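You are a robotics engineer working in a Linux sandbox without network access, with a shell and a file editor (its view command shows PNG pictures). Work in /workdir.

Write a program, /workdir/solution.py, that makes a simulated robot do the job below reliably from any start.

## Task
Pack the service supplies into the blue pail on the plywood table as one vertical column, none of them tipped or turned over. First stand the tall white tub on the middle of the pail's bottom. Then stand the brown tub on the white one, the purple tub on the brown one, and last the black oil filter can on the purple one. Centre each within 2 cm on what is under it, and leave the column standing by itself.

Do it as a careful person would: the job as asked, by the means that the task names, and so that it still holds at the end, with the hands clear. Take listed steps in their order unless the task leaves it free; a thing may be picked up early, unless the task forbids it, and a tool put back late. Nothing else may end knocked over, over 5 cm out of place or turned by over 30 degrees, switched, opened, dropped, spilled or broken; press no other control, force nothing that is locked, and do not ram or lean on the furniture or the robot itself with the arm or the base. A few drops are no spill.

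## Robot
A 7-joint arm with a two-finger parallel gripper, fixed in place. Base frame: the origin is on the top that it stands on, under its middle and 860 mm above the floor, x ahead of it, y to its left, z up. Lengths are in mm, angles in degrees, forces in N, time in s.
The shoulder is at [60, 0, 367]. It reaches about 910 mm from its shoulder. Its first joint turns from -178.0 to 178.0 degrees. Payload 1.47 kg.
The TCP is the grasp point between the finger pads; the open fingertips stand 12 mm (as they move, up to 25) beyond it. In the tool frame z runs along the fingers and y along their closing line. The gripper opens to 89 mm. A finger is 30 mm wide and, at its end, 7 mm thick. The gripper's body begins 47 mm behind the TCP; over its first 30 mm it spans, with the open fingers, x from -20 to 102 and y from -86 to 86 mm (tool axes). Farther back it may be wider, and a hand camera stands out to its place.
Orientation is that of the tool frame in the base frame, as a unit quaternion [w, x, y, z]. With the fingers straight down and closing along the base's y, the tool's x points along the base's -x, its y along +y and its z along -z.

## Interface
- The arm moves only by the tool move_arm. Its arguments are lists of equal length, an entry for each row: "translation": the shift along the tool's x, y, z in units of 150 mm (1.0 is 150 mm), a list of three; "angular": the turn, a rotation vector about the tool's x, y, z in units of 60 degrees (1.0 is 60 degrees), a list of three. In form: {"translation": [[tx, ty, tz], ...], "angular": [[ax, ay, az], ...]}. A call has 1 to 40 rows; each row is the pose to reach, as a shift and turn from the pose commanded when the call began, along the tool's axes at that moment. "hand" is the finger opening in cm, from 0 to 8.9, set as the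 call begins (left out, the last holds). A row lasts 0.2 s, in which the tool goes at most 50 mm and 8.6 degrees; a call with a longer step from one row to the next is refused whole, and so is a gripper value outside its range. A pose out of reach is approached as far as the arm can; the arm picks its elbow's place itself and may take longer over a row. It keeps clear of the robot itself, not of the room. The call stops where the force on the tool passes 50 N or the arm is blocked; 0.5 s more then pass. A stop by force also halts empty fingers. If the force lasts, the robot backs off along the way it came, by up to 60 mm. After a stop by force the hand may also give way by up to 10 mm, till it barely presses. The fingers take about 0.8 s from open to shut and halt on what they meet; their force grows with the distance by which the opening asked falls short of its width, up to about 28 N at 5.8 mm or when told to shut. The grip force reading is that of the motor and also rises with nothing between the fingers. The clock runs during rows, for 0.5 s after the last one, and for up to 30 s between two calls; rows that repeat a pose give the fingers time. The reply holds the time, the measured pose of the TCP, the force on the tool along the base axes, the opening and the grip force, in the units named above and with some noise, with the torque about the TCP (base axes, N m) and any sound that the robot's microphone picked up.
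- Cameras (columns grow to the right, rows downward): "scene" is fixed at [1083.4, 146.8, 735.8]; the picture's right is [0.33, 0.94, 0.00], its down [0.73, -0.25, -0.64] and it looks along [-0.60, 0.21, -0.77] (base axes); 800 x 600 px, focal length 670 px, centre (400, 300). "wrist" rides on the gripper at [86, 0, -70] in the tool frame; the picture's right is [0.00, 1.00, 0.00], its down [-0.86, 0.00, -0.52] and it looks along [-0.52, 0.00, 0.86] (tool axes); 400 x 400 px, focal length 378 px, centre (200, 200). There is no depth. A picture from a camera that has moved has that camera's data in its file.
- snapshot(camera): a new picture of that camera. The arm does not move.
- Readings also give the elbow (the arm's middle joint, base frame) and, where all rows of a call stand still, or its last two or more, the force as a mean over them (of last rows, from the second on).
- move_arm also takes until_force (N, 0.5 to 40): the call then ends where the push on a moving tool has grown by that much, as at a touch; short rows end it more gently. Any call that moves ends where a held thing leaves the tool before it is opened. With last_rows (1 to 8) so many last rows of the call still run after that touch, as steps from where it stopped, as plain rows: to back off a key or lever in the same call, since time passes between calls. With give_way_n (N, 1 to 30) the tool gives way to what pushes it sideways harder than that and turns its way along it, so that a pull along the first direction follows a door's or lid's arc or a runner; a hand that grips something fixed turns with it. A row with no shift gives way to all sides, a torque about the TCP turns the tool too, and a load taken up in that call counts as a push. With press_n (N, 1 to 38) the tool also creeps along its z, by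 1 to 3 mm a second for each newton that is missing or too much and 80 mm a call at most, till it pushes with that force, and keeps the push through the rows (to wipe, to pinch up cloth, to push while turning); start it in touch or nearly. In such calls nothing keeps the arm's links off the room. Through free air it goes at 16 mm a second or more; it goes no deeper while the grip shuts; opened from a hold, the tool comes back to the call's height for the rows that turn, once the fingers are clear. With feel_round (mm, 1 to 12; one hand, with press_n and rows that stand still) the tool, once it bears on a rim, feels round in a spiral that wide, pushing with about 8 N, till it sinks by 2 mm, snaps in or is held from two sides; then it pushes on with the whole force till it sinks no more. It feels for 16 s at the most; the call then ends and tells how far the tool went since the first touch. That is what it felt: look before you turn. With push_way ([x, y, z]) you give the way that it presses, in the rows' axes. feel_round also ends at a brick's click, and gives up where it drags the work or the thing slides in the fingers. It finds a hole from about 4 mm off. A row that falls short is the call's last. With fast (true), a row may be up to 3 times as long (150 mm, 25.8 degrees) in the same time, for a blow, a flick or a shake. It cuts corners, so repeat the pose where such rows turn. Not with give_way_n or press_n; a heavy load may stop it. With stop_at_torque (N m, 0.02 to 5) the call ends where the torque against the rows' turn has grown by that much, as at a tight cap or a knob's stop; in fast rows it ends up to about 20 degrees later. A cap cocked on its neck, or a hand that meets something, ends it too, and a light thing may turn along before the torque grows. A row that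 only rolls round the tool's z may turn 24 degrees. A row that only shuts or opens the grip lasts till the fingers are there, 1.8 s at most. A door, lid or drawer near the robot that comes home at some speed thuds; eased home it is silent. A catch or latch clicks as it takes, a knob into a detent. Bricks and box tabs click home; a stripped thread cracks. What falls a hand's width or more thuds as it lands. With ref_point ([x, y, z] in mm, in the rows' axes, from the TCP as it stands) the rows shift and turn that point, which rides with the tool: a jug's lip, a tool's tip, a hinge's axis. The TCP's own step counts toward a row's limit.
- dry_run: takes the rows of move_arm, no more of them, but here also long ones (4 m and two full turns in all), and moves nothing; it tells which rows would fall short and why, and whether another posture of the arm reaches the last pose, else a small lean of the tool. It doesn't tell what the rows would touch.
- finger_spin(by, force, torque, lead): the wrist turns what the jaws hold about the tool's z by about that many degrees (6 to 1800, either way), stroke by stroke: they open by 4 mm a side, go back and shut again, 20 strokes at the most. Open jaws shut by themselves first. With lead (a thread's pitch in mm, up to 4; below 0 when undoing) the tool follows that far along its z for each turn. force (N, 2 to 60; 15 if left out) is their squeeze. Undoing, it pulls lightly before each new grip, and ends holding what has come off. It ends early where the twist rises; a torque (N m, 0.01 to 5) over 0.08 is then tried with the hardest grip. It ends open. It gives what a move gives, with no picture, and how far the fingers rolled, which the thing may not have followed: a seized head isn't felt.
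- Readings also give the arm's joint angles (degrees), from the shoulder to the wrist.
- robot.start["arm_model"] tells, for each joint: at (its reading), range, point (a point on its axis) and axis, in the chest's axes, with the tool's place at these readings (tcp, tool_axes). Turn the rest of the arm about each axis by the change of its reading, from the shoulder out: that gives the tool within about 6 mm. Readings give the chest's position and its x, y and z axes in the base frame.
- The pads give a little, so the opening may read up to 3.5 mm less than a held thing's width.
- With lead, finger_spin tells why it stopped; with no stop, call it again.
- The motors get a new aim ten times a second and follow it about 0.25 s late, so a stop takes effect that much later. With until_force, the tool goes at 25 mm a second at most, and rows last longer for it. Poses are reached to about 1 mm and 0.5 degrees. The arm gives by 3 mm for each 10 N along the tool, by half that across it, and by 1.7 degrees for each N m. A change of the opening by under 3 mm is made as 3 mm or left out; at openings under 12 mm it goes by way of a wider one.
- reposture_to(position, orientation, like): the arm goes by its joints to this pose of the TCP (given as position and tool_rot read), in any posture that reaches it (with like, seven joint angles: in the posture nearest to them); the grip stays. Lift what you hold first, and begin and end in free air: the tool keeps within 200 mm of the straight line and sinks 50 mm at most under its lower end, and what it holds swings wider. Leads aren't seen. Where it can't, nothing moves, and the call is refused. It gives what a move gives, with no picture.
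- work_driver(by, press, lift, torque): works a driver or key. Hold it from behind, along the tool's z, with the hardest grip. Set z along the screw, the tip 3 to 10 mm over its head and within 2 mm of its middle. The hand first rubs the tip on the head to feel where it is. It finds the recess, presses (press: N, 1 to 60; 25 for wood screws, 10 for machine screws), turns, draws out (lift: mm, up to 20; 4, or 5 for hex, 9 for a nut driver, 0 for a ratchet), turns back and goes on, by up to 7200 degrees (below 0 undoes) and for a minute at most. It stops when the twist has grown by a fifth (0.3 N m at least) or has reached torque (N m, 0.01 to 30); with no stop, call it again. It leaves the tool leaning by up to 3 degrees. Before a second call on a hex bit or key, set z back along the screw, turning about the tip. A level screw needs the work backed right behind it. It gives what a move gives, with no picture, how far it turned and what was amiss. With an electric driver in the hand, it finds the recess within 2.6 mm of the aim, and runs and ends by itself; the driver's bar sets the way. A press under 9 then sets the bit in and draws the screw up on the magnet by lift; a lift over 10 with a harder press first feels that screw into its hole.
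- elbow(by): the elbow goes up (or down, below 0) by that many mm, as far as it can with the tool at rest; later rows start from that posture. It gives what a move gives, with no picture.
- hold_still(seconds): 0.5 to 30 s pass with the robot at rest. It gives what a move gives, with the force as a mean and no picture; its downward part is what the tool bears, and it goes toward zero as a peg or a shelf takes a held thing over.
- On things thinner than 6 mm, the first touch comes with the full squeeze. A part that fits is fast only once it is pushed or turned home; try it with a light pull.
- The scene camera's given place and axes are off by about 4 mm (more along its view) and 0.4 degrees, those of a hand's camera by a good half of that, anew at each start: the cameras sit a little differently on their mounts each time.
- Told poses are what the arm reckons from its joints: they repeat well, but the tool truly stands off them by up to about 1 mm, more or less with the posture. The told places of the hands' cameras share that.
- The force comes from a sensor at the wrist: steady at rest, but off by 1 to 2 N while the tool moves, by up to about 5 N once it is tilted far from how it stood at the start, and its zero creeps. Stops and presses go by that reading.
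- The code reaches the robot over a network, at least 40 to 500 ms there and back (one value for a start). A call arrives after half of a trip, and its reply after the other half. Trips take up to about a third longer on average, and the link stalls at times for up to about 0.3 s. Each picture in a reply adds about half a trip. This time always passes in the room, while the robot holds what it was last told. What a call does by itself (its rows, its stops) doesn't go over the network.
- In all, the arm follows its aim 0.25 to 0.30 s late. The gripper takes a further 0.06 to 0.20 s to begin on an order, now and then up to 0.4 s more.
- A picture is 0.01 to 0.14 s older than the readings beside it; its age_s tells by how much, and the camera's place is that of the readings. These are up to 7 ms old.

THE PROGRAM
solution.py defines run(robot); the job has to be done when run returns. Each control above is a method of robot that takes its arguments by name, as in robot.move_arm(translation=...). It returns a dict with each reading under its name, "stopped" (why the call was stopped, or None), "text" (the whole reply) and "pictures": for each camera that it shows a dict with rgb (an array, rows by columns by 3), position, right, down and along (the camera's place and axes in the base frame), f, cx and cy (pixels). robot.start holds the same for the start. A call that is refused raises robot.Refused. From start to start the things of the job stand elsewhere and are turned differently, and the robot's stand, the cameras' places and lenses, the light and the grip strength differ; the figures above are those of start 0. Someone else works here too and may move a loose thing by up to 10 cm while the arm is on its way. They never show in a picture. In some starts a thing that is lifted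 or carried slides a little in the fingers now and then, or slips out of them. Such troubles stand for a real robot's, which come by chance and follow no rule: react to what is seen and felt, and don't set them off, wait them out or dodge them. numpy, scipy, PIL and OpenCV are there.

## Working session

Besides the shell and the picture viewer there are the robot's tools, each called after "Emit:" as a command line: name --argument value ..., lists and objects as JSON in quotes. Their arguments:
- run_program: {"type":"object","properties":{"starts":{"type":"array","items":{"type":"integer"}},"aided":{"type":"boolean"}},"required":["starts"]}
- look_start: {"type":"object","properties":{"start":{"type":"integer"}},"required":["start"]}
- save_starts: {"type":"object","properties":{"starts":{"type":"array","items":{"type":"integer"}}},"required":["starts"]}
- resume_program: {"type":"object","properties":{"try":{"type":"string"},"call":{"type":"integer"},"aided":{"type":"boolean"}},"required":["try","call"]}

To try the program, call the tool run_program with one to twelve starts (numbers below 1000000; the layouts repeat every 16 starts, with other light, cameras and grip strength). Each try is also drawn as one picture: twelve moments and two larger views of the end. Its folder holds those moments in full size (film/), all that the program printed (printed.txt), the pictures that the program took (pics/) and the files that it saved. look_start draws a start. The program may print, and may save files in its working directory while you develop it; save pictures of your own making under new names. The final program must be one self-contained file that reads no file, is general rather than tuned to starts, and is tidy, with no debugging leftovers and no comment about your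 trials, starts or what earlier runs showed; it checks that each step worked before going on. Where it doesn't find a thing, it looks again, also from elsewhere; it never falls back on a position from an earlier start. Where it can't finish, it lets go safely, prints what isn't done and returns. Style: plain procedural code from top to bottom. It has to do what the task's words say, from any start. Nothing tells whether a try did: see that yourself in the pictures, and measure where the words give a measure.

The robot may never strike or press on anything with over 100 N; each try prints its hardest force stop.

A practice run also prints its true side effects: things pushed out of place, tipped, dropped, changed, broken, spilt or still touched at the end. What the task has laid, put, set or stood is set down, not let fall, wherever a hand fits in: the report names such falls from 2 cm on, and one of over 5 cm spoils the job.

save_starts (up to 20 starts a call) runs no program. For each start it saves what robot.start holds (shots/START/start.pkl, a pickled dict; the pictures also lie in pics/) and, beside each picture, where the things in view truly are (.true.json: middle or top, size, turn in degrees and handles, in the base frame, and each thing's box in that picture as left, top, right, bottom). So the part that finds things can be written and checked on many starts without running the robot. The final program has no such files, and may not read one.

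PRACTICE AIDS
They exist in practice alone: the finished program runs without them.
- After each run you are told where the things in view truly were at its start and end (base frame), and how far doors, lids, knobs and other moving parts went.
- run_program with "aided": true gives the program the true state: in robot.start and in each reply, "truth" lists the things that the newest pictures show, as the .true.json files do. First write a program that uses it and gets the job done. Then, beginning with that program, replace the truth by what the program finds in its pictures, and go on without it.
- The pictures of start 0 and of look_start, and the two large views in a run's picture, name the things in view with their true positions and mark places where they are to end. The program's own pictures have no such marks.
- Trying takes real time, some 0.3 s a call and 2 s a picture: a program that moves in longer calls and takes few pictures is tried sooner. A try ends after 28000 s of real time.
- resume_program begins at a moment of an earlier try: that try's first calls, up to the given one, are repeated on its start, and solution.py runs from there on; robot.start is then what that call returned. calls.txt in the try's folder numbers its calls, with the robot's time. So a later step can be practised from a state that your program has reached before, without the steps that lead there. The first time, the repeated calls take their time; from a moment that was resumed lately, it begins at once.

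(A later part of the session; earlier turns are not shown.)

View /tmp/w.png

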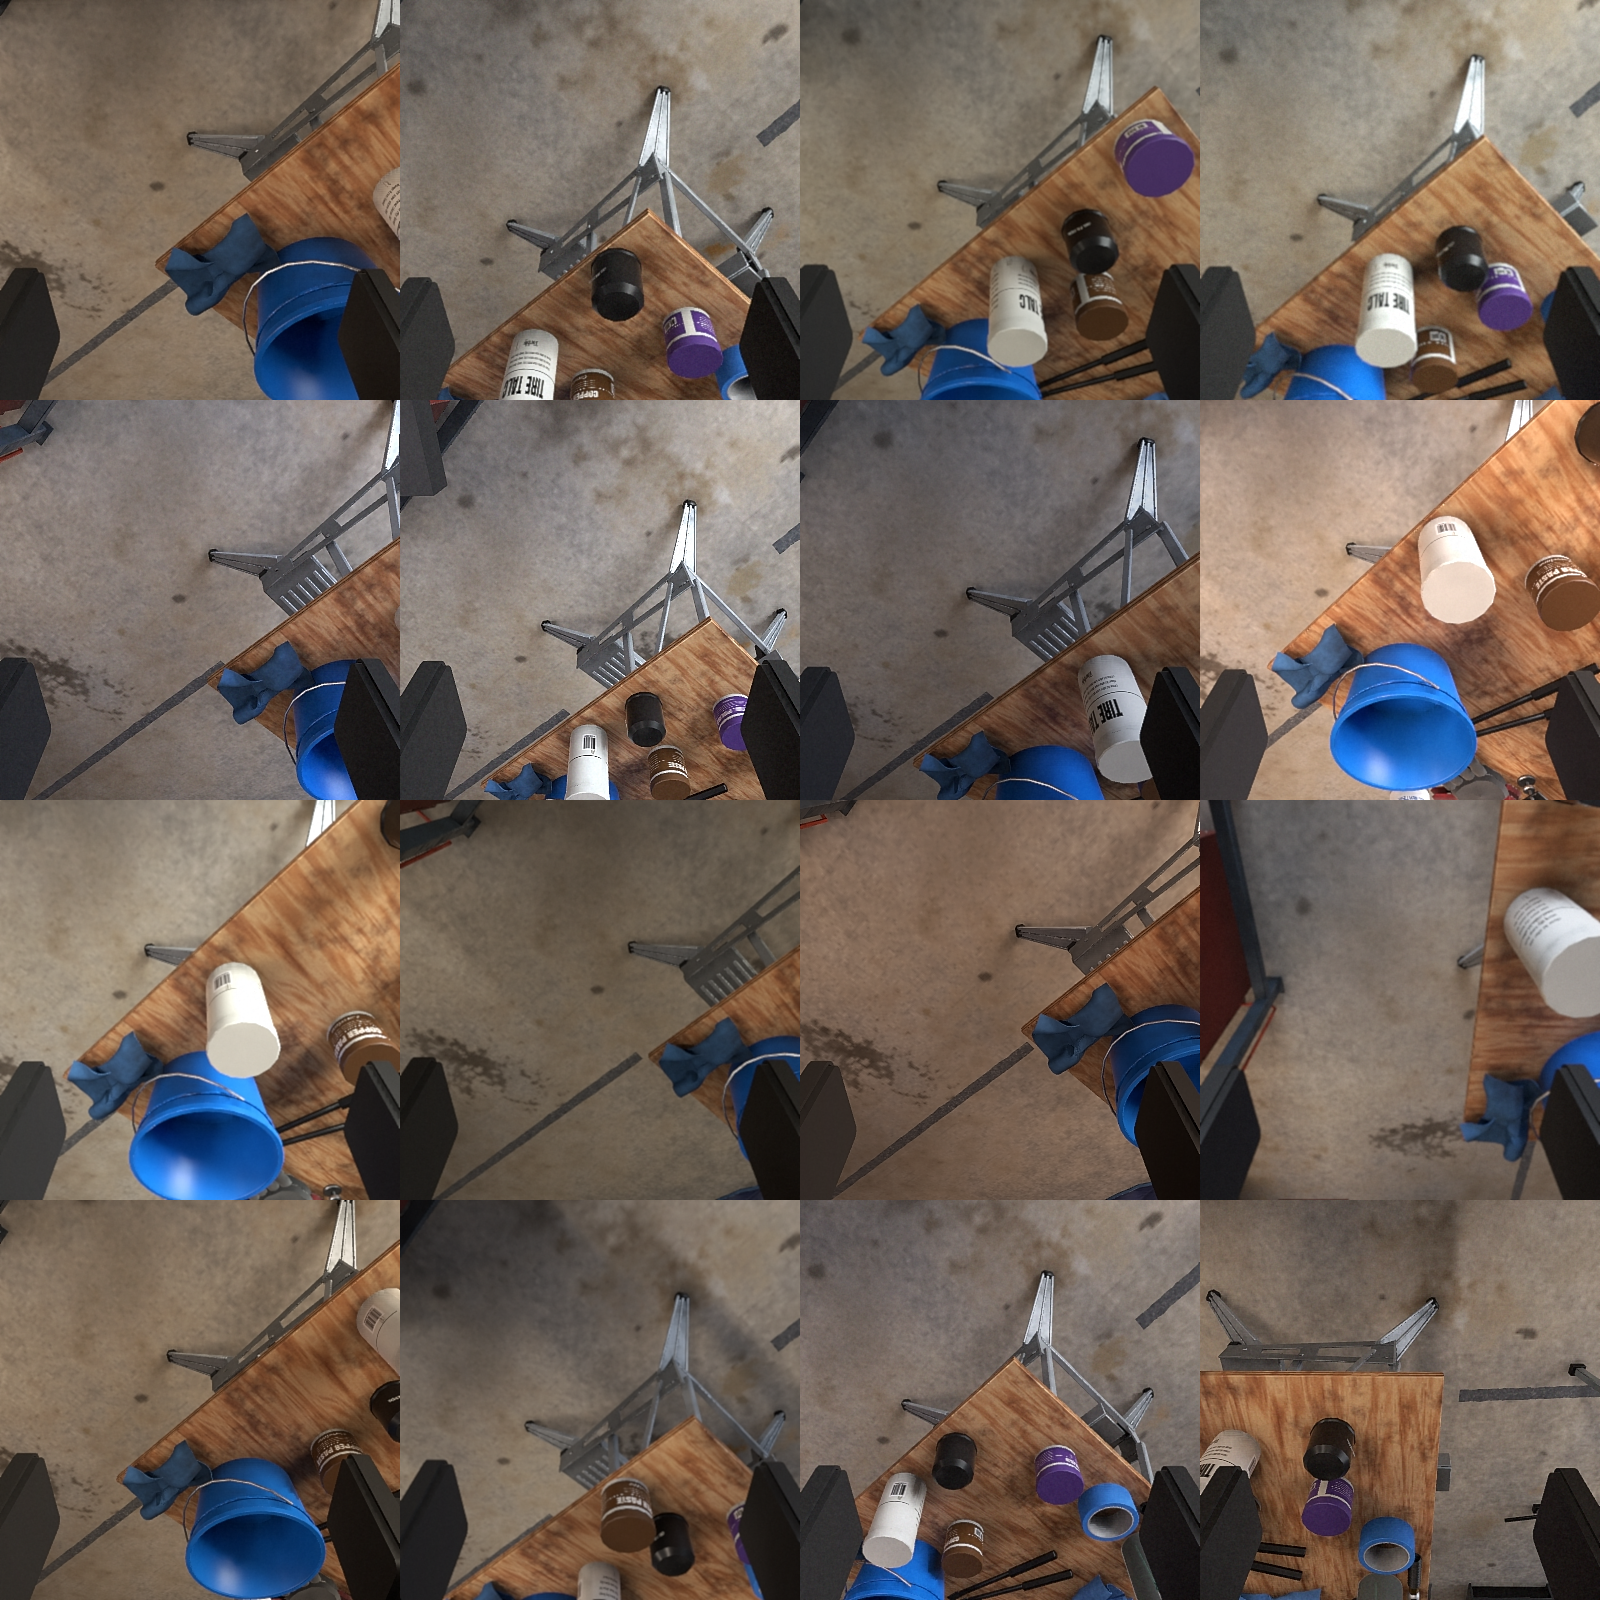

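```bash
mkdir -p /workdir/dev; cd /workdir; cat > dev/kin.py <<'E'
import pickle, numpy as np
from scipy.spatial.transform import Rotation as Rot
def load(s): return pickle.load(open(f'/workdir/shots/{s}/start.pkl','rb'))
def fk(m,q):
    R=np.eye(3);t=np.zeros(3);pts=[];axs=[]
    for p,a,q0,qq in zip(m['point'],m['axis'],m['at'],q):
        p=np.array(p);a=np.array(a)/np.linalg.norm(a)
        pts.append(R@p+t);axs.append(R@a)
        Ri=Rot.from_rotvec(a*np.radians(qq-q0)).as_matrix()
        t=R@(p-Ri@p)+t;R=R@Ri
    return R@np.array(m['tcp'])+t,R@np.array(m['tool_axes']).T,np.array(pts),np.array(axs)
if __name__=='__main__':
    np.set_printoptions(precision=2,suppress=True)
    for s in (0,5):
        m=load(s)['arm_model']
        p,R,pts,axs=fk(m,[0]*7)
        print(p,R,pts,axs,sep='\n')
    for q4 in range(-3,60,3):
        p,R,pts,axs=fk(m,[0,0,0,q4,0,0,0]);print(q4,np.linalg.norm(pts[5]-pts[1]))
E
python3 dev/kin.py
python3 -c "
from PIL import Image
import pickle
M=Image.new('RGB',(1800,1400))
for k,(i,b) in enumerate([(0,(60,0,330,270)),(4,(0,60,300,360)),(10,(0,0,260,260)),(13,(0,0,240,240)),(12,(460,0,700,240)),(15,(500,0,740,240))]):
    d=pickle.load(open(f'shots/{i}/start.pkl','rb'))
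    import numpy as np
    im=(255*(d['pictures']['scene']['rgb']/255.)**0.6).astype('uint8')
    M.paste(Image.fromarray(im).crop(b).resize((600,600),Image.LANCZOS),((k%3)*600,(k//3)*600))
M.crop((0,0,1800,1200)).save(f'/tmp/g.png')
"
```

```text
[-41.01   0.   882.24]
[[-1. -0.  0.]
 [ 0. -1. -0.]
 [ 0. -0.  1.]]
[[ 60.     0.     0.  ]
 [ 60.     0.     0.  ]
 [ 59.97   0.04 292.99]
 [112.46  -0.02 293.03]
 [ 35.02   0.   635.51]
 [ 35.02   0.   635.51]
 [-41.03   0.02 732.44]]
[[ 0.  0.  1.]
 [ 0.  1.  0.]
 [ 0.  0.  1.]
 [ 0.  1. -0.]
 [ 0.  0.  1.]
 [ 0.  1.  0.]
 [ 0. -0.  1.]]
[-41.14  -0.01 882.3 ]
[[-1.  0. -0.]
 [-0. -1. -0.]
 [-0. -0.  1.]]
[[ 60.     0.     0.  ]
 [ 60.     0.     0.  ]
 [ 59.98   0.03 293.07]
 [112.51  -0.   293.04]
 [ 34.97   0.01 635.49]
 [ 34.97   0.01 635.49]
 [-41.09  -0.04 732.5 ]]
[[ 0.  0.  1.]
 [-0.  1.  0.]
 [ 0. -0.  1.]
 [-0.  1.  0.]
 [-0. -0.  1.]
 [ 0.  1. -0.]
 [-0. -0.  1.]]
-3 632.4114477671174
0 635.9786365196989
3 639.1131567827878
6 641.8128134458019
9 644.075716664992
12 645.9002828479446
15 647.2852354859644
18 648.2296058298369
21 648.7327334054633
24 648.794266366771
27 648.4141616841616
30 647.5926851675761
33 646.3304113240739
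36 644.628223050608
39 642.487311163508
42 639.9091737670226
45 636.8956154641695
48 633.4487464141064
51 629.5709812412906
54 625.2650378028658
57 620.5339358220311
```

View /tmp/g.png

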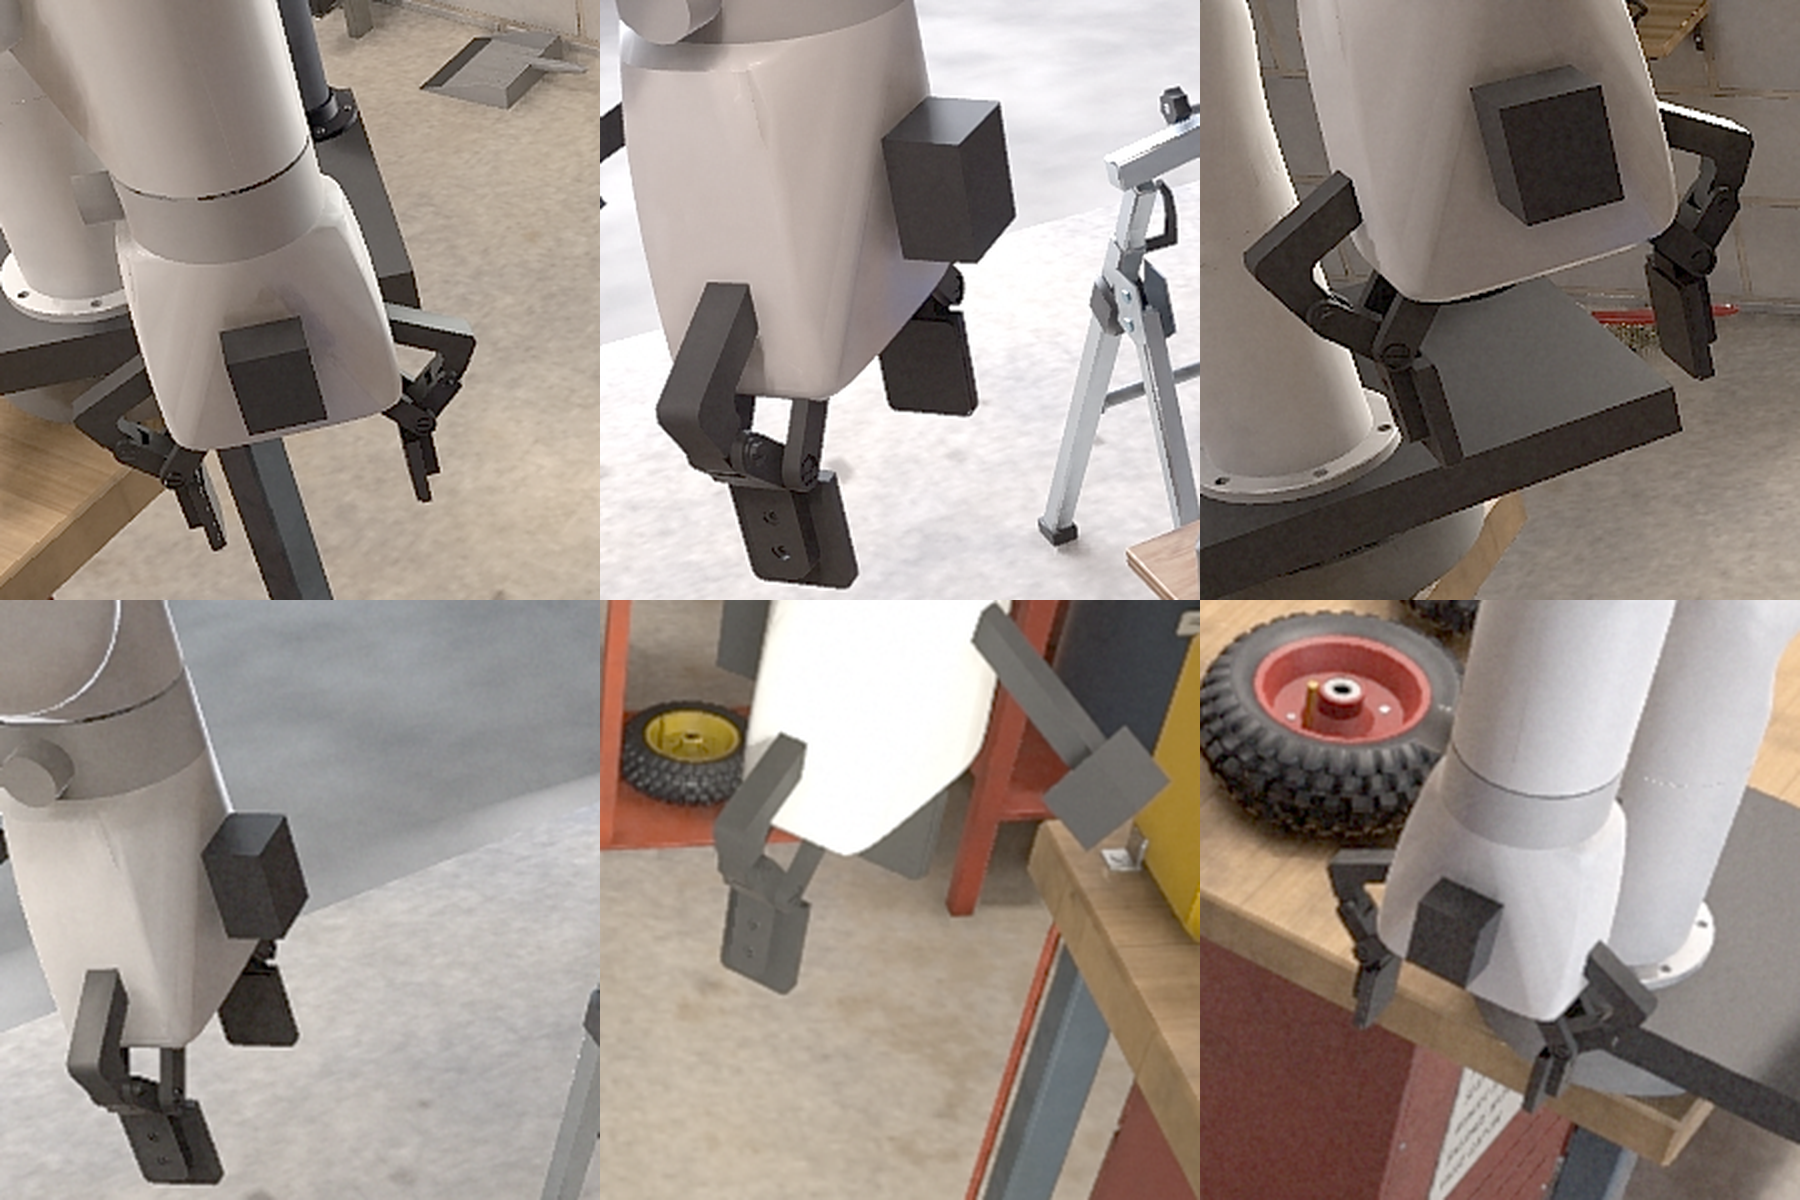

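```bash
cd /workdir; cat > solution.py <<'E'
import numpy as np, pickle
from scipy.spatial.transform import Rotation as Rot
def quat(R):
    q=Rot.from_matrix(R).as_quat(); return [float(q[3]),float(q[0]),float(q[1]),float(q[2])]
def mat(q): return Rot.from_quat([q[1],q[2],q[3],q[0]]).as_matrix()
def tool(yaw,tilt):
    c,s=np.cos(np.radians(tilt)),np.sin(np.radians(tilt))
    e=np.array([np.cos(np.radians(yaw)),np.sin(np.radians(yaw)),0]);u=np.array([0,0,1.])
    z=s*e-c*u;x=c*e+s*u
    return np.column_stack([x,np.cross(z,x),z])
def run(robot):
    log=[]
    cam=robot.start['pictures']['scene']
    P=np.array([640,280,380.])
    v=P-cam['position']; v/=np.linalg.norm(v)
    z=np.array([0,0,-1.]); z-=v*(z@v); z/=np.linalg.norm(z)
    r=robot.reposture_to(position=[560,200,300],orientation=quat(tool(20,20)),like=[20,10,0,90,0,50,0])
    print(r['text'],list(r))
    for name,x in (('side',np.cross(z,v)),('front',-v),('side2',-np.cross(z,v))):
        R=np.column_stack([x,np.cross(z,x),z])
        try:
            r=robot.reposture_to(position=(P-[0,0,60]).tolist(),orientation=quat(R),like=[20,10,0,90,0,50,0])
        except robot.Refused as e:
            print('refused',e);continue
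        print(r['text'])
        for h in (8.9,7.4):
            r=robot.move_arm(translation=[[0,0,0]]*3,angular=[[0,0,0]]*3,hand=h)
            print(r['text'],list(r),list(r['pictures']))
            s=robot.snapshot(camera='scene')
            log.append((name,h,r,s))
    print(s['text'],list(s))
    d=robot.dry_run(translation=[[0,0,1],[0,0,5]],angular=[[0,0,0]]*2)
    print(d)
    pickle.dump(log,open('log.pkl','wb'))
E
```

```text
(no output)
```

Emit:
run_program --starts '[0]'

```text
start 0: the program ran to its end; ended at 19 s after 17 calls; force stops 0; side effects: none; picture: runs/002_start0/film.png
truly, at the start (base frame, mm): tire talc tub middle [653.0, 362.0, 7.0], turned -141.0 degrees; blue pail top [797.0, 281.0, -56.0], turned -135.0 degrees; copper paste tub middle [636.0, 490.0, -23.0], turned -52.0 degrees; metal polish tub middle [520.0, 588.0, -28.0], turned -41.0 degrees; oil filter middle [509.0, 380.0, -24.0], turned 139.0 degrees; pail bail middle [770.0, 224.0, 15.0], turned to -0.0 degrees (shut 0.0, open 236.0); oily shop rag middle [760.0, 151.0, -46.0], its own corners [[737.0, 223.0, -28.0], [681.0, 180.0, -56.0], [733.0, 90.0, -55.0], [834.0, 125.0, -58.0]], 39% lying open; small pail middle [797.0, 281.0, 3.0], turned -135.0 degrees
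truly, at the end (base frame, mm): tire talc tub middle [653.0, 362.0, 7.0], turned -141.0 degrees; blue pail top [797.0, 281.0, -56.0], turned -135.0 degrees; copper paste tub middle [636.0, 490.0, -23.0], turned -52.0 degrees; metal polish tub middle [520.0, 588.0, -28.0], turned -41.0 degrees; oil filter middle [509.0, 380.0, -24.0], turned 139.0 degrees; pail bail middle [770.0, 224.0, 15.0], turned to -0.0 degrees (shut 0.0, open 236.0); small pail middle [797.0, 281.0, 3.0], turned -135.0 degrees; oily shop rag middle [760.0, 151.0, -46.0], its own corners [[737.0, 223.0, -28.0], [681.0, 180.0, -56.0], [733.0, 90.0, -55.0], [834.0, 125.0, -58.0]], 39% lying open; water bottle middle [945.0, 292.0, 40.0], turned -115.0 degrees
truly, parts that move: pail bail turns from 0 (shut) to 236 (open) degrees: -0 at the start, -0 to -0 on the way, -0 at the end
, -0.1, 367.0]
chest axes: [[1.0, 0.0, 0.0], [0.0, 1.0, 0.0], [0.0, 0.0, 1.0]] ['stopped', 'text', 'time_s', 'position', 'tool_rot', 'contact_force', 'mean force', 'moment', 'gripper_width', 'gripper_force', 'joint angles', 'elbow', "joints allow a turn about the tool's z of", 'chest position', 'chest axes', 'pictures'] []
time_s: 15.8
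position: [639.9, 280.2, 320.7]
tool_rot: [0.192, -0.565, 0.759, -0.259]
contact_force: [-0.4, -0.4, 0.8]
moment: [0.06, 0.01, 0.07]
gripper_width: 74.1
gripper_force: 0.1
joint angles: [95.4, 63.5, -85.7, 102.0, 53.1, 44.6, 108.8]
elbow: [87.0, 268.0, 494.0]
chest position: [-0.2, -0.1, 367.0]
chest axes: [[1.0, 0.0001, 0.0], [-0.0001, 1.0, 0.0], [0.0, 0.0, 1.0]]
time_s: 17.2
position: [639.7, 280.1, 319.5]
tool_rot: [0.192, -0.565, 0.759, -0.259]
contact_force: [-0.4, -0.3, 0.8]
mean force: [-0.43, -0.29, 0.93]
moment: [0.05, 0.01, 0.06]
gripper_width: 88.9
gripper_force: 0.1
joint angles: [95.4, 63.5, -85.5, 102.1, 53.1, 44.4, 108.8]
elbow: [87.0, 268.0, 494.0]
joints allow a turn about the tool's z of: [70.0, -340.0]
chest position: [-0.2, -0.1, 367.0]
chest axes: [[1.0, 0.0, 0.0], [0.0, 1.0, 0.0], [0.0, 0.0, 1.0]] ['stopped', 'text', 'time_s', 'position', 'tool_rot', 'contact_force', 'mean force', 'moment', 'gripper_width', 'gripper_force', 'joint angles', 'elbow', "joints allow a turn about the tool's z of", 'chest position', 'chest axes', 'pictures'] []
time_s: 18.9
position: [639.7, 280.1, 319.5]
tool_rot: [0.192, -0.565, 0.759, -0.259]
contact_force: [-0.6, -0.3, 1.0]
mean force: [-0.44, -0.29, 0.96]
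moment: [0.05, 0.01, 0.07]
gripper_width: 74.1
gripper_force: 0.1
joint angles: [95.4, 63.5, -85.5, 102.1, 53.1, 44.4, 108.8]
elbow: [87.0, 268.0, 494.0]
joints allow a turn about the tool's z of: [70.0, -340.0]
chest position: [-0.2, -0.1, 367.0]
chest axes: [[1.0, 0.0, 0.0], [0.0, 1.0, 0.0], [0.0, 0.0, 1.0]] ['stopped', 'text', 'time_s', 'position', 'tool_rot', 'contact_force', 'mean force', 'moment', 'gripper_width', 'gripper_force', 'joint angles', 'elbow', "joints allow a turn about the tool's z of", 'chest position', 'chest axes', 'pictures'] []
taken ['stopped', 'text', 'taken', 'pictures']
{'stopped': None, 'text': 'would fall short: row 2 (row 2: the arm is stretched; short by 396.0 mm and 0.0 degrees; no clear posture reaches the last pose from here)', 'would fall short': 'row 2 (row 2: the arm is stretched; short by 396.0 mm and 0.0 degrees; no clear posture reaches the last pose from here)', 'pictures': {}}
```

```bash
cd /workdir; ls -R runs/002_start0 | head -50; cat runs/002_start0/calls.txt; head -30 runs/002_start0/printed.txt; cat > dev/grip_view.py <<'E'
import pickle,numpy as np,cv2
from scipy.spatial.transform import Rotation as Rot
def mat(q): return Rot.from_quat([q[1],q[2],q[3],q[0]]).as_matrix()
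log=pickle.load(open('runs/002_start0/log.pkl','rb'))
tiles=[]
for name,h,r,s in log:
    c=s['pictures']['scene'];R=mat(r['tool_rot']);p=np.array(r['position'])
    ax=1 if name=='front' else 0
    S=2.0
    a=(np.arange(600)-300)/S; z=(np.arange(600)-540)/S
    A,Z=np.meshgrid(a,z)
    P=p+A[...,None]*R[:,ax]+Z[...,None]*R[:,2]
    d=P-c['position'];w=d@c['along']
    u=c['cx']+c['f']*(d@c['right'])/w-.5;v=c['cy']+c['f']*(d@c['down'])/w-.5
    im=cv2.remap((255*(c['rgb']/255.)**.6).astype('uint8'),u.astype('f4'),v.astype('f4'),cv2.INTER_CUBIC)
    for k in range(-140,141,20):
        cv2.line(im,(int(300+k*S),0),(int(300+k*S),599),(0,255,0) if k else (255,0,0),1) if k%40==0 else None
        if k%40==0: cv2.putText(im,str(k),(int(302+k*S),590),0,.4,(255,255,0))
    for k in range(-240,21,40):
        cv2.line(im,(0,int(540+k*S)),(599,int(540+k*S)),(0,255,0) if k else (255,0,0),1)
        cv2.putText(im,str(k),(2,int(538+k*S)),0,.4,(255,255,0))
    tiles.append(im)
M=np.vstack([np.hstack(tiles[0::2]),np.hstack(tiles[1::2])])
cv2.imwrite('/tmp/g.png',M[...,::-1])
E
python3 dev/grip_view.py
```

```text
runs/002_start0:
calls.txt
film
film.png
log.pkl
pics
printed.txt
solution.py

runs/002_start0/film:
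00_0s.png
01_5s.png
02_5s.png
03_6s.png
04_8s.png
05_12s.png
06_12s.png
07_14s.png
08_17s.png
09_19s.png
10_19s.png
11_19s.png

runs/002_start0/pics:
000_scene.json
000_scene.png
000_wrist.json
000_wrist.png
005_scene.json
005_scene.png
007_scene.json
007_scene.png
010_scene.json
010_scene.png
012_scene.json
012_scene.png
015_scene.json
015_scene.png
017_scene.json
017_scene.png
1 3.5 s reposture_to
2 5.2 s reposture_to
3 6.4 s move_arm
4 6.5 s snapshot
5 8.2 s move_arm
6 8.2 s snapshot
7 10.5 s reposture_to
8 11.9 s move_arm
9 11.9 s snapshot
10 13.6 s move_arm
11 13.7 s snapshot
12 15.8 s reposture_to
13 17.2 s move_arm
14 17.3 s snapshot
15 18.9 s move_arm
16 18.9 s snapshot
17 19.1 s dry_run
time_s: 3.5
position: [560.2, 200.0, 300.5]
tool_rot: [-0.031, 0.97, 0.171, 0.171]
contact_force: [-0.5, 0.2, 0.7]
moment: [-0.05, -0.07, -0.01]
gripper_width: 88.9
gripper_force: 0.0
joint angles: [15.0, 2.6, 7.0, 125.6, -1.7, 31.8, 3.1]
elbow: [122.1, 23.0, 657.0]
chest position: [-0.2, -0.1, 367.0]
chest axes: [[1.0, 0.0, 0.0], [0.0, 1.0, 0.0], [0.0, 0.0, 1.0]] ['stopped', 'text', 'time_s', 'position', 'tool_rot', 'contact_force', 'moment', 'gripper_width', 'gripper_force', 'joint angles', 'elbow', 'chest position', 'chest axes', 'pictures']
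time_s: 5.2
position: [640.0, 279.9, 320.0]
tool_rot: [0.258, 0.76, 0.565, 0.192]
contact_force: [-0.1, -1.0, 0.9]
moment: [0.12, 0.04, 0.11]
gripper_width: 88.9
gripper_force: 0.1
joint angles: [38.0, 19.5, -6.6, 103.2, -42.4, 39.0, -11.7]
elbow: [179.8, 86.0, 626.0]
chest position: [-0.2, -0.1, 367.0]
chest axes: [[1.0, 0.0001, 0.0], [-0.0001, 1.0, 0.0], [0.0, 0.0, 1.0]]
time_s: 6.4
position: [640.1, 280.1, 319.9]
tool_rot: [0.259, 0.759, 0.565, 0.193]
contact_force: [-0.6, -0.3, 0.6]
mean force: [-0.48, -0.32, 0.74]
moment: [0.04, -0.02, 0.07]
gripper_width: 88.9
gripper_force: 0.1
```

View /tmp/g.png

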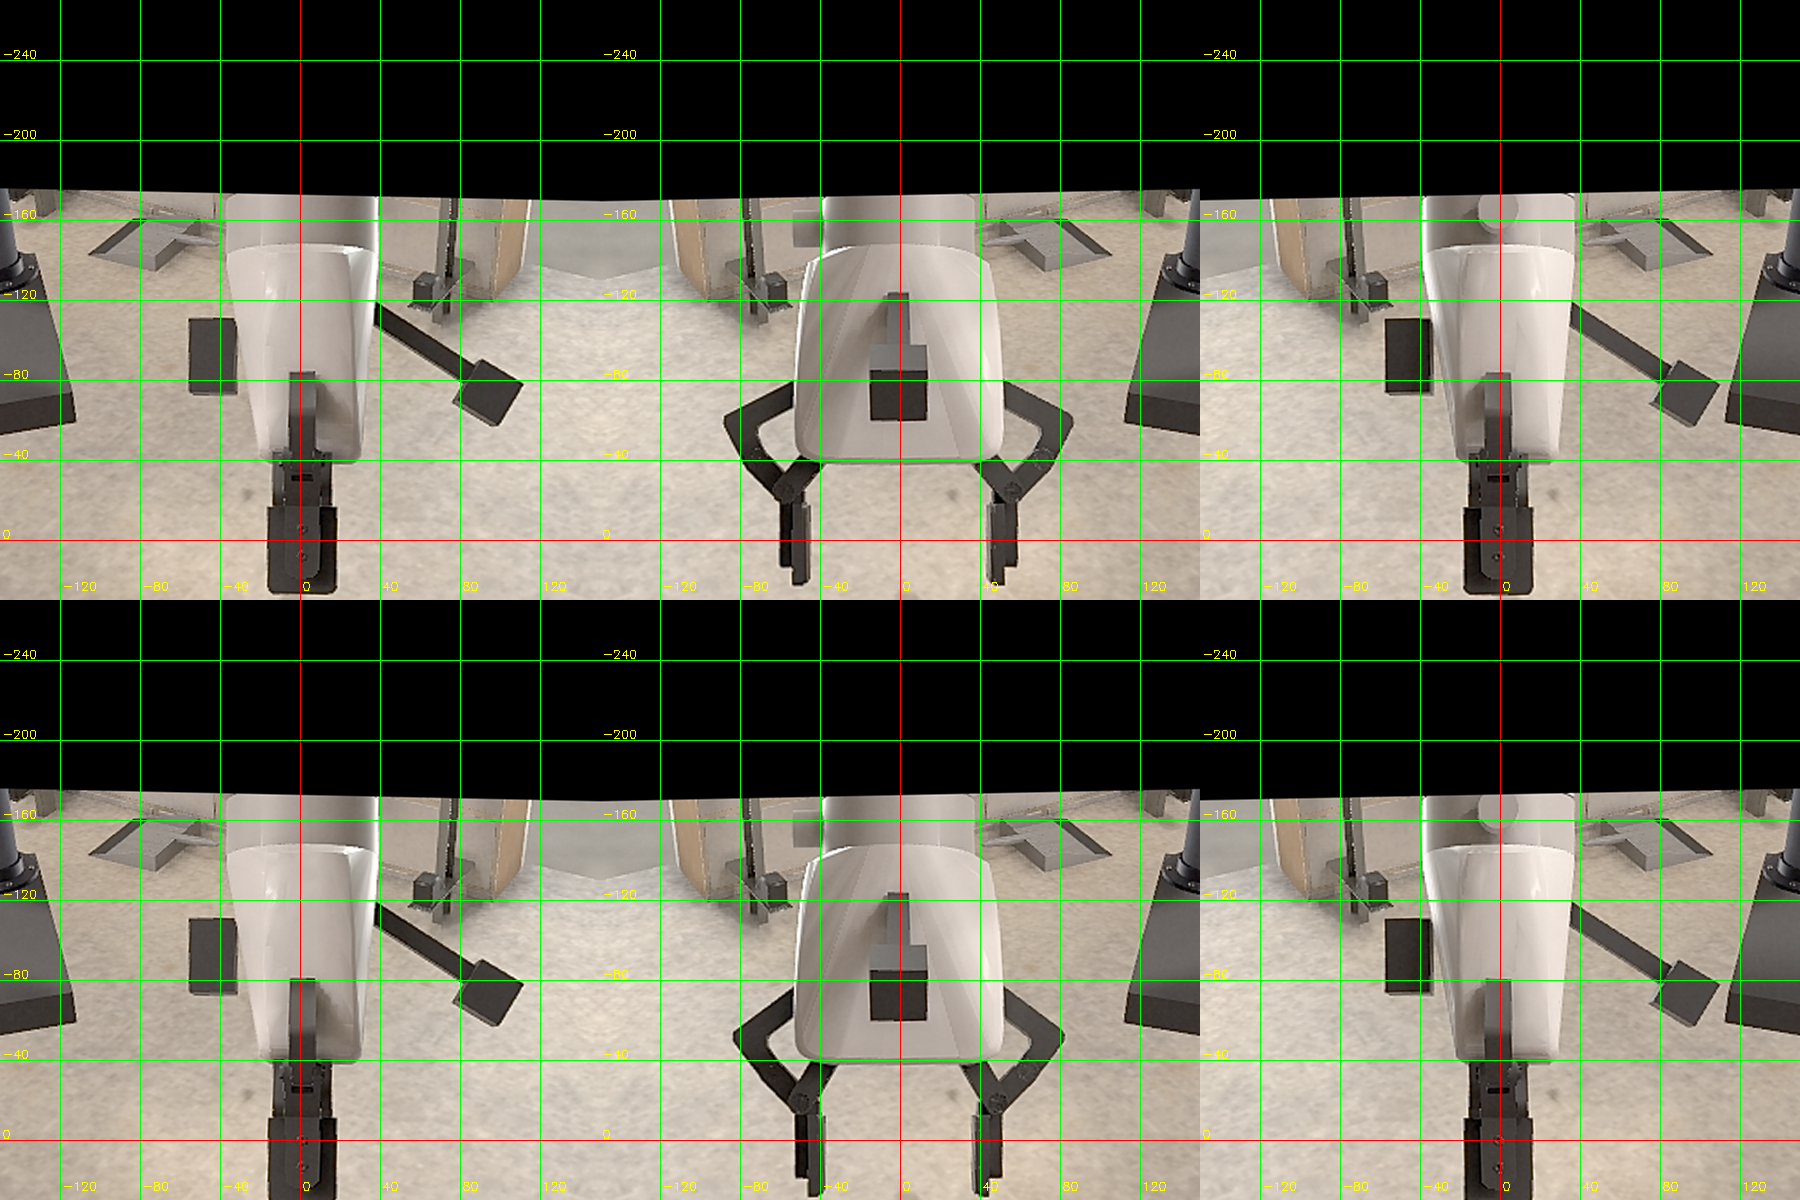

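```bash
cd /workdir; cat > dev/truth.py <<'E'
import json,numpy as np
NAMES={'white':'tire talc tub','brown':'copper paste tub','purple':'metal polish tub','black':'oil filter'}
def truth(s):
    t=json.load(open(f'/workdir/shots/{s}/pics/000_scene.true.json'))['things']+json.load(open(f'/workdir/shots/{s}/pics/000_wrist.true.json'))['things']
    T={x['name']:x for x in t}
    out={k:np.array(T[n]['centre'][:2]) for k,n in NAMES.items() if n in T}
    out['pail']=np.array(T['blue pail']['top'][:2]) if 'blue pail' in T else np.array([797.,281])
    return out
E
cat > dev/rect.py <<'E'
import sys; sys.path.insert(0,'/workdir/dev')
import numpy as np,cv2
from kin import load
from truth import truth
def rect(c,z,x0,x1,y0,y1,S):
    X,Y=np.meshgrid(np.arange(x0,x1,1/S),np.arange(y0,y1,1/S))
    d=np.stack([X,Y,np.full_like(X,z)],-1)-c['position'];w=d@c['along']
    u=c['cx']+c['f']*(d@c['right'])/w-.5;v=c['cy']+c['f']*(d@c['down'])/w-.5
    return cv2.remap(c['rgb'],u.astype('f4'),v.astype('f4'),cv2.INTER_CUBIC)
if __name__=='__main__':
    T=[]
    for s in (0,12,13,7):
        im=rect(load(s)['pictures']['scene'],-12,400,850,350,800,2)
        for k in range(0,450,50):
            cv2.line(im,(k*2,0),(k*2,900),(0,255,0));cv2.line(im,(0,k*2),(900,k*2),(0,255,0))
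            cv2.putText(im,str(400+k),(k*2+2,12),0,.4,(255,255,0));cv2.putText(im,str(350+k),(2,k*2+24),0,.4,(255,255,0))
        T.append(im)
    cv2.imwrite('/tmp/g.png',np.vstack([np.hstack(T[:2]),np.hstack(T[2:])])[...,::-1])
E
python3 dev/rect.py
```

```text
(no output)
```

View /tmp/g.png

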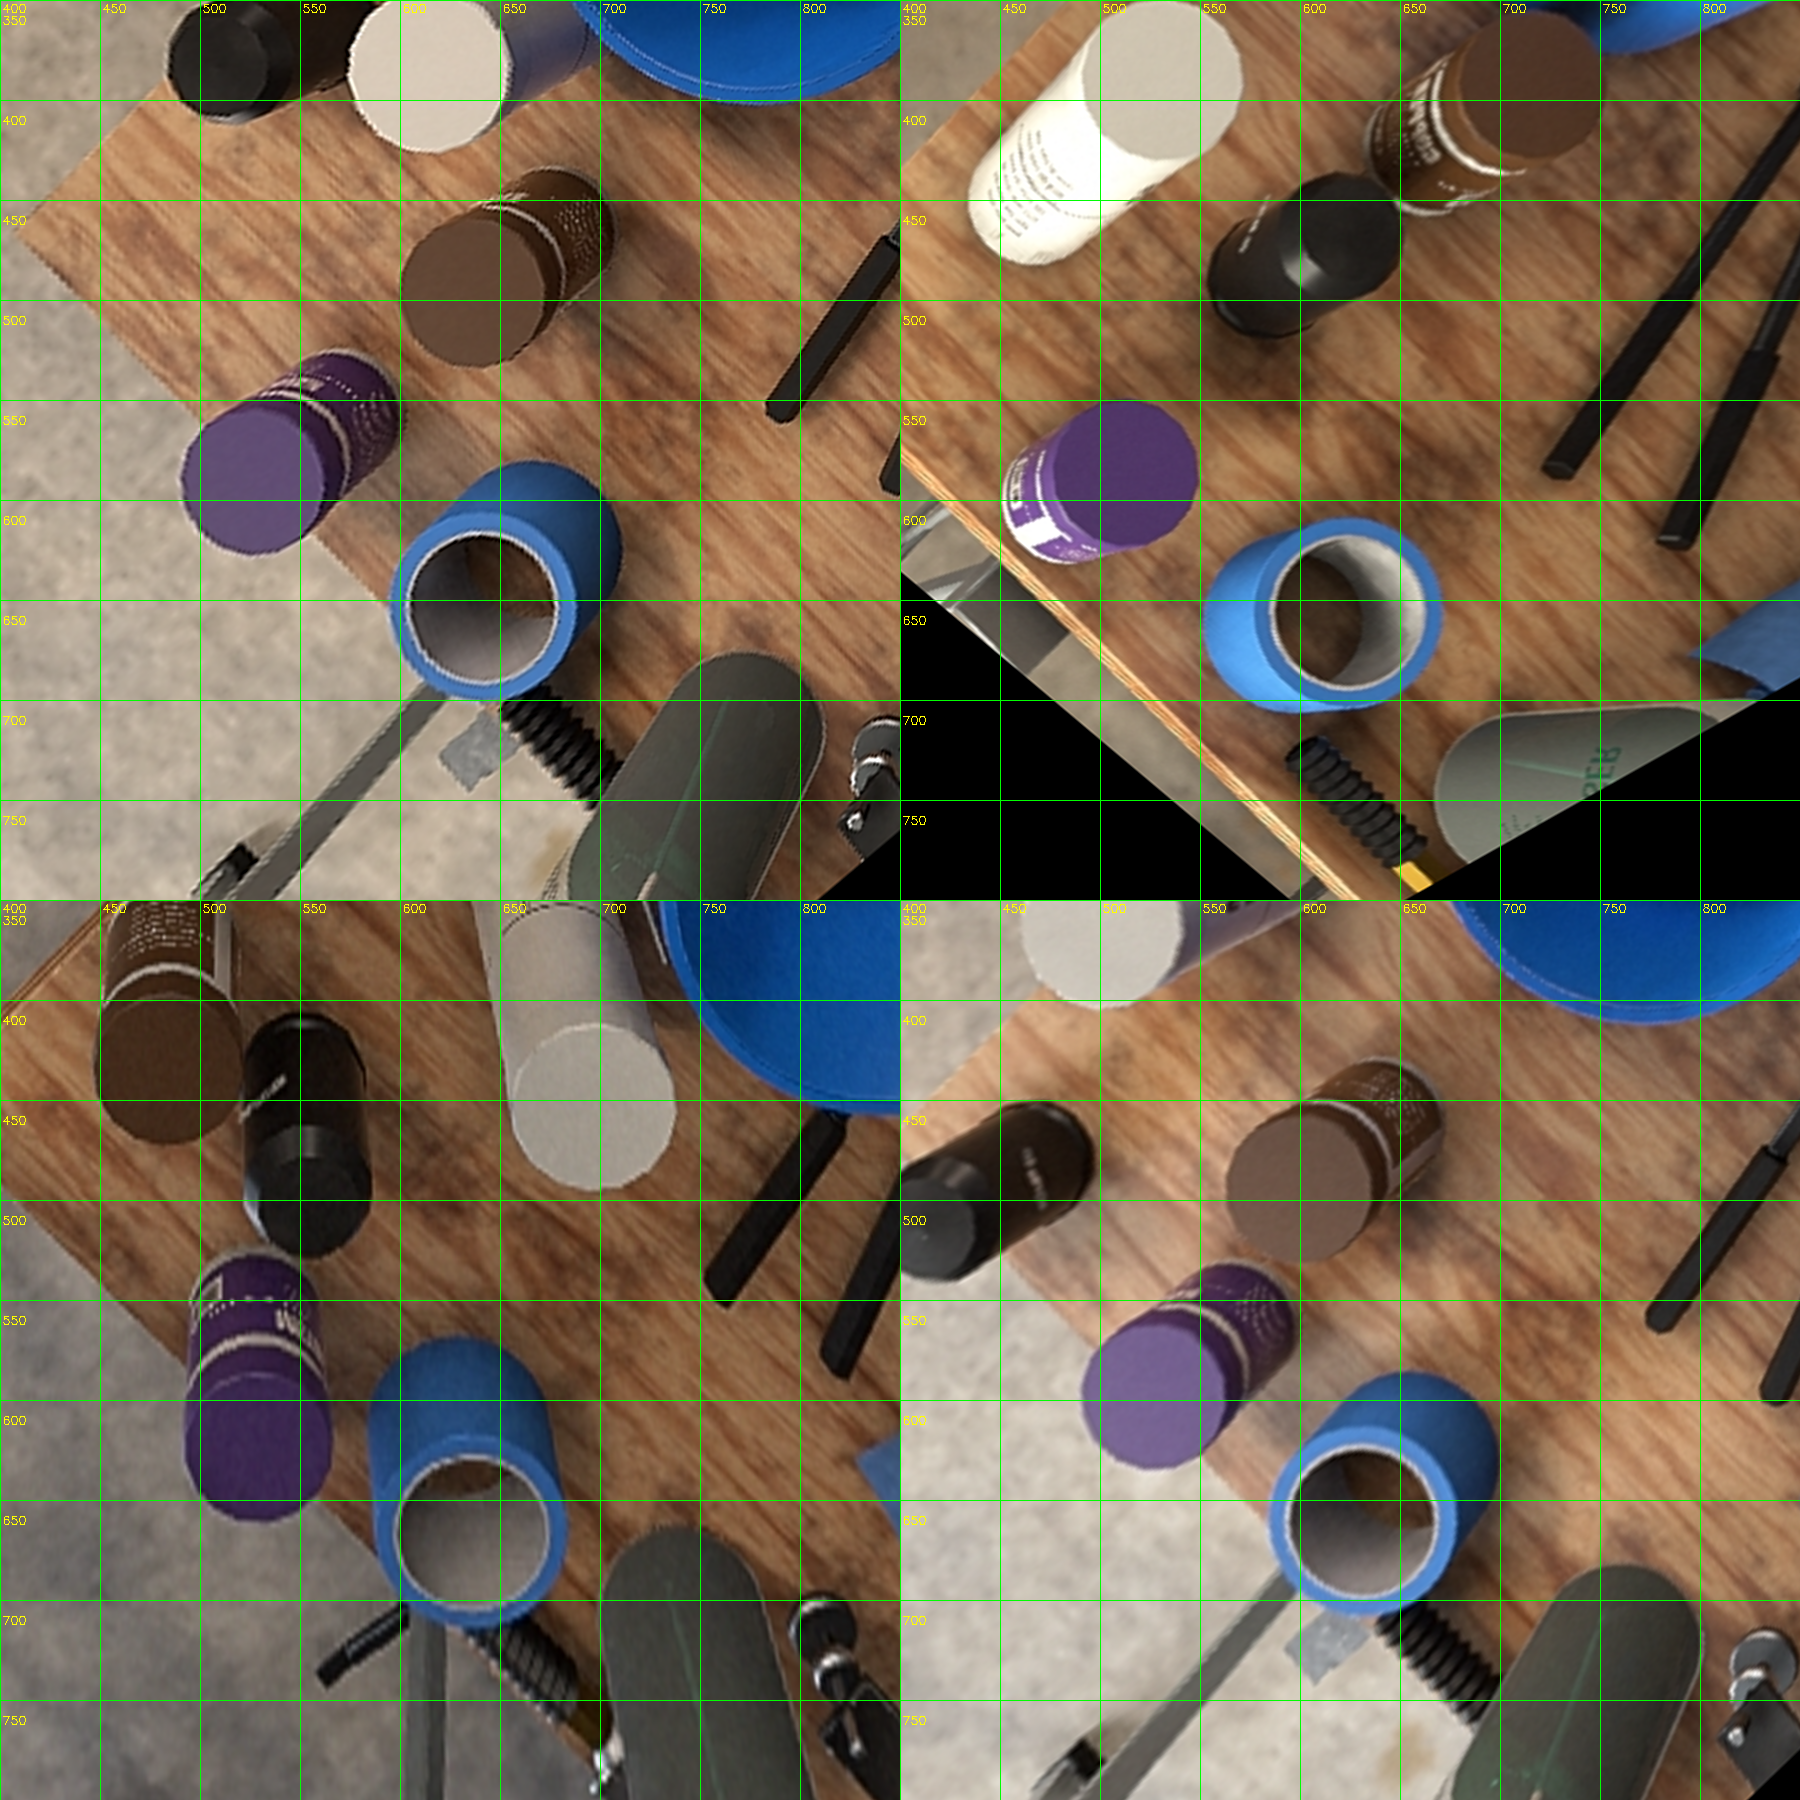

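```bash
cd /workdir; cat > dev/plan0.py <<'E'
import sys; sys.path.insert(0,'/workdir/dev')
import numpy as np
from truth import truth
S=np.array([60,0,367.])
def tool(yaw,tilt):
    c,s=np.cos(np.radians(tilt)),np.sin(np.radians(tilt))
    e=np.array([np.cos(np.radians(yaw)),np.sin(np.radians(yaw)),0]);u=np.array([0,0,1.])
    z=s*e-c*u;x=c*e+s*u
    return np.column_stack([x,np.cross(z,x),z])
def stretch(p,R):
    v=S-(p-247*R[:,2]);a=v@R[:,2]
    return np.hypot(a,np.linalg.norm(v-a*R[:,2])-76)
def box(x,y,z,st=8):
    g=[np.linspace(a,b,int(np.ceil((b-a)/st))+1) for a,b in (x,y,z)]
    return np.stack(np.meshgrid(*g),-1).reshape(-1,3)
F=np.vstack([box((-16,16),(40,52),(-26,19)),box((-10,10),(52,59),(-26,12)),box((-14,14),(45,64),(-45,-26)),box((-8,8),(60,77),(-55,-36)),box((-7,7),(60,87),(-80,-50))])
F=np.vstack([F,F*[1,-1,1]])
B=np.vstack([box((-21,30),(-52,52),(-80,-47)),box((-32,36),(-52,52),(-150,-80),14),box((-55,-32),(-15,15),(-120,-82)),box((-38,38),(-38,38),(-200,-150),19),box((-125,40),(-50,50),(-280,-200),25)])
H=np.vstack([F,B])
def clear(P,obs):
    out=1e9
    for x,y,r,top in obs:
        a=np.hypot(P[:,0]-x,P[:,1]-y)-r;b=P[:,2]-top
        d=np.where((a>0)&(b>0),np.hypot(a,b),np.maximum(a,b))
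        out=min(out,d.min())
    return out
Hh=dict(white=133,brown=73,purple=63,black=71);Rr=dict(white=37,brown=37,purple=37,black=34)
if __name__=='__main__':
  LIM=float(sys.argv[1])
  for s in range(16):
    T=truth(s);level=-56
    left=['white','brown','purple','black'];line=f'{s:2d} '
    tape={5:(666,694),11:(0,900),15:(920,-30)}.get(s,(631,659))
    for n in list(left):
        left.remove(n);d=18
        obs=[(*T[k],Rr[k],-60+Hh[k]) for k in left]+[(*T['pail'],93,65),(*tape,48,-12)]
        p=np.array([*T[n],-60+Hh[n]-d]);q=np.array([*T['pail'],level+Hh[n]-d]);level+=Hh[n]
        az=np.degrees(np.arctan2(p[1],p[0]-60));azq=np.degrees(np.arctan2(q[1],q[0]-60))
        best=(-99,)
        for tilt in range(10,61,5):
            Rq=tool(azq,tilt)
            sq=max(stretch(q,Rq),stretch(q+[0,0,40],Rq))
            if sq>LIM: continue
            for dy in range(-70,71,5):
                R=tool(az+dy,tilt)
                if stretch(p,R)>LIM: continue
                c=clear(p+H@R.T,obs);own=clear(p+B@R.T,[(*T[n],Rr[n],-60+Hh[n])])
                sc=min(c,20)-.02*abs(dy)-.03*tilt
                if sc>best[0]: best=(sc,c,own,tilt,dy,stretch(p,R),sq)
        line+=f'| {n} '+(' '.join('%.0f'%v for v in best[1:]) or 'NONE').ljust(26)
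    print(line)
E
python3 dev/plan0.py 640; echo; python3 dev/plan0.py 646
```

```text
 0 | white 21 16 25 -15 538 626      | brown 43 19 20 0 623 634        | purple 55 19 20 0 616 637        | black 151 17 25 0 453 629       
 1 | white 74 16 25 0 462 626        | brown 24 19 20 -15 613 634      | purple 49 19 20 0 604 637        | black 218 17 25 0 449 629       
 2 | white 37 16 25 0 494 626        | brown 40 19 20 0 611 634        | purple 32 19 20 0 479 637        | black 132 17 25 0 502 629       
 3 | white 36 16 25 0 462 626        | brown 20 13 30 -20 632 602      | purple 27 19 20 0 611 637        | black 154 17 25 0 507 629       
 4 | white 31 16 25 0 521 626        | brown 23 10 40 -30 640 580      | purple 51 19 20 0 603 637        | black 215 17 25 0 444 629       
 5 | white 48 10 40 0 488 640        | brown 34 11 35 0 638 635        | purple 44 11 35 0 618 631        | black 143 13 35 0 504 638       
 6 | white 85 16 25 0 463 626        | brown 21 11 35 -30 636 590      | purple 49 19 20 0 626 637        | black 154 17 25 0 507 629       
 7 | white 80 16 25 0 441 626        | brown 35 19 20 0 597 634        | purple 39 19 20 0 622 637        | black 180 17 25 0 482 629       
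 8 | white 46 16 25 0 479 626        | brown 51 13 30 0 635 602        | purple 39 19 20 0 631 637        | black 196 17 25 0 467 629       
 9 | white 22 16 25 -15 532 626      | brown 44 19 20 0 623 634        | purple 25 16 25 0 635 618        | black 105 17 25 0 522 629       
10 | white 39 16 25 0 513 626        | brown 35 16 25 0 639 617        | purple 52 19 20 0 620 637        | black 143 17 25 0 478 629       
11 | white 59 11 35 0 467 635        | brown 21 13 30 -10 638 634      | purple 25 13 30 0 636 633        | black 179 13 35 0 496 625       
12 | white 70 16 25 0 453 626        | brown 20 16 25 -40 630 617      | purple 38 19 20 0 612 637        | black 84 17 25 0 585 629        
13 | white 23 16 25 -35 566 626      | brown 49 19 20 0 457 634        | purple 32 19 20 0 623 637        | black 122 17 25 0 536 629       
14 | white 46 16 25 0 454 626        | brown 20 10 40 -55 640 580      | purple 67 19 20 0 604 637        | black 160 17 25 0 461 629       
15 | white 23 16 25 0 525 629        | brown 6 8 45 -30 640 574        | purple 32 19 20 0 613 640        | black 154 17 25 0 493 632       

 0 | white 22 19 20 -15 552 641      | brown 43 19 20 0 623 634        | purple 55 19 20 0 616 637        | black 151 17 25 0 453 629       
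 1 | white 74 19 20 0 475 641        | brown 24 19 20 -15 613 634      | purple 49 19 20 0 604 637        | black 218 17 25 0 449 629       
 2 | white 38 19 20 0 508 641        | brown 40 19 20 0 611 634        | purple 32 19 20 0 479 637        | black 132 17 25 0 502 629       
 3 | white 36 19 20 0 476 641        | brown 24 16 25 -25 645 617      | purple 27 19 20 0 611 637        | black 154 17 25 0 507 629       
 4 | white 31 19 20 0 534 641        | brown 22 11 35 -30 646 590      | purple 51 19 20 0 603 637        | black 215 17 25 0 444 629       
 5 | white 48 10 40 0 488 640        | brown 34 11 35 0 638 635        | purple 44 11 35 0 618 631        | black 143 13 35 0 504 638       
 6 | white 85 19 20 0 476 641        | brown 21 13 30 -30 644 602      | purple 49 19 20 0 626 637        | black 154 17 25 0 507 629       
 7 | white 80 19 20 0 455 641        | brown 35 19 20 0 597 634        | purple 39 19 20 0 622 637        | black 180 17 25 0 482 629       
 8 | white 47 19 20 0 493 641        | brown 51 16 25 0 646 617        | purple 39 19 20 0 631 637        | black 196 17 25 0 467 629       
 9 | white 20 19 20 -10 544 641      | brown 44 19 20 0 623 634        | purple 25 16 25 0 635 618        | black 105 17 25 0 522 629       
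10 | white 38 19 20 0 526 641        | brown 35 16 25 0 639 617        | purple 52 19 20 0 620 637        | black 143 17 25 0 478 629       
11 | white 59 13 30 0 476 645        | brown 21 13 30 -10 638 634      | purple 25 13 30 0 636 633        | black 180 15 30 0 502 642       
12 | white 70 19 20 0 466 641        | brown 21 19 20 -40 640 634      | purple 38 19 20 0 612 637        | black 84 17 25 0 585 629        
13 | white 20 19 20 -30 574 641      | brown 49 19 20 0 457 634        | purple 32 19 20 0 623 637        | black 122 17 25 0 536 629       
14 | white 46 19 20 0 468 641        | brown 20 11 35 -55 643 590      | purple 67 19 20 0 604 637        | black 160 17 25 0 461 629       
15 | white 24 19 20 0 539 643        | brown 7 8 45 -35 645 574        | purple 32 19 20 0 613 640        | black 154 17 25 0 493 632       
```

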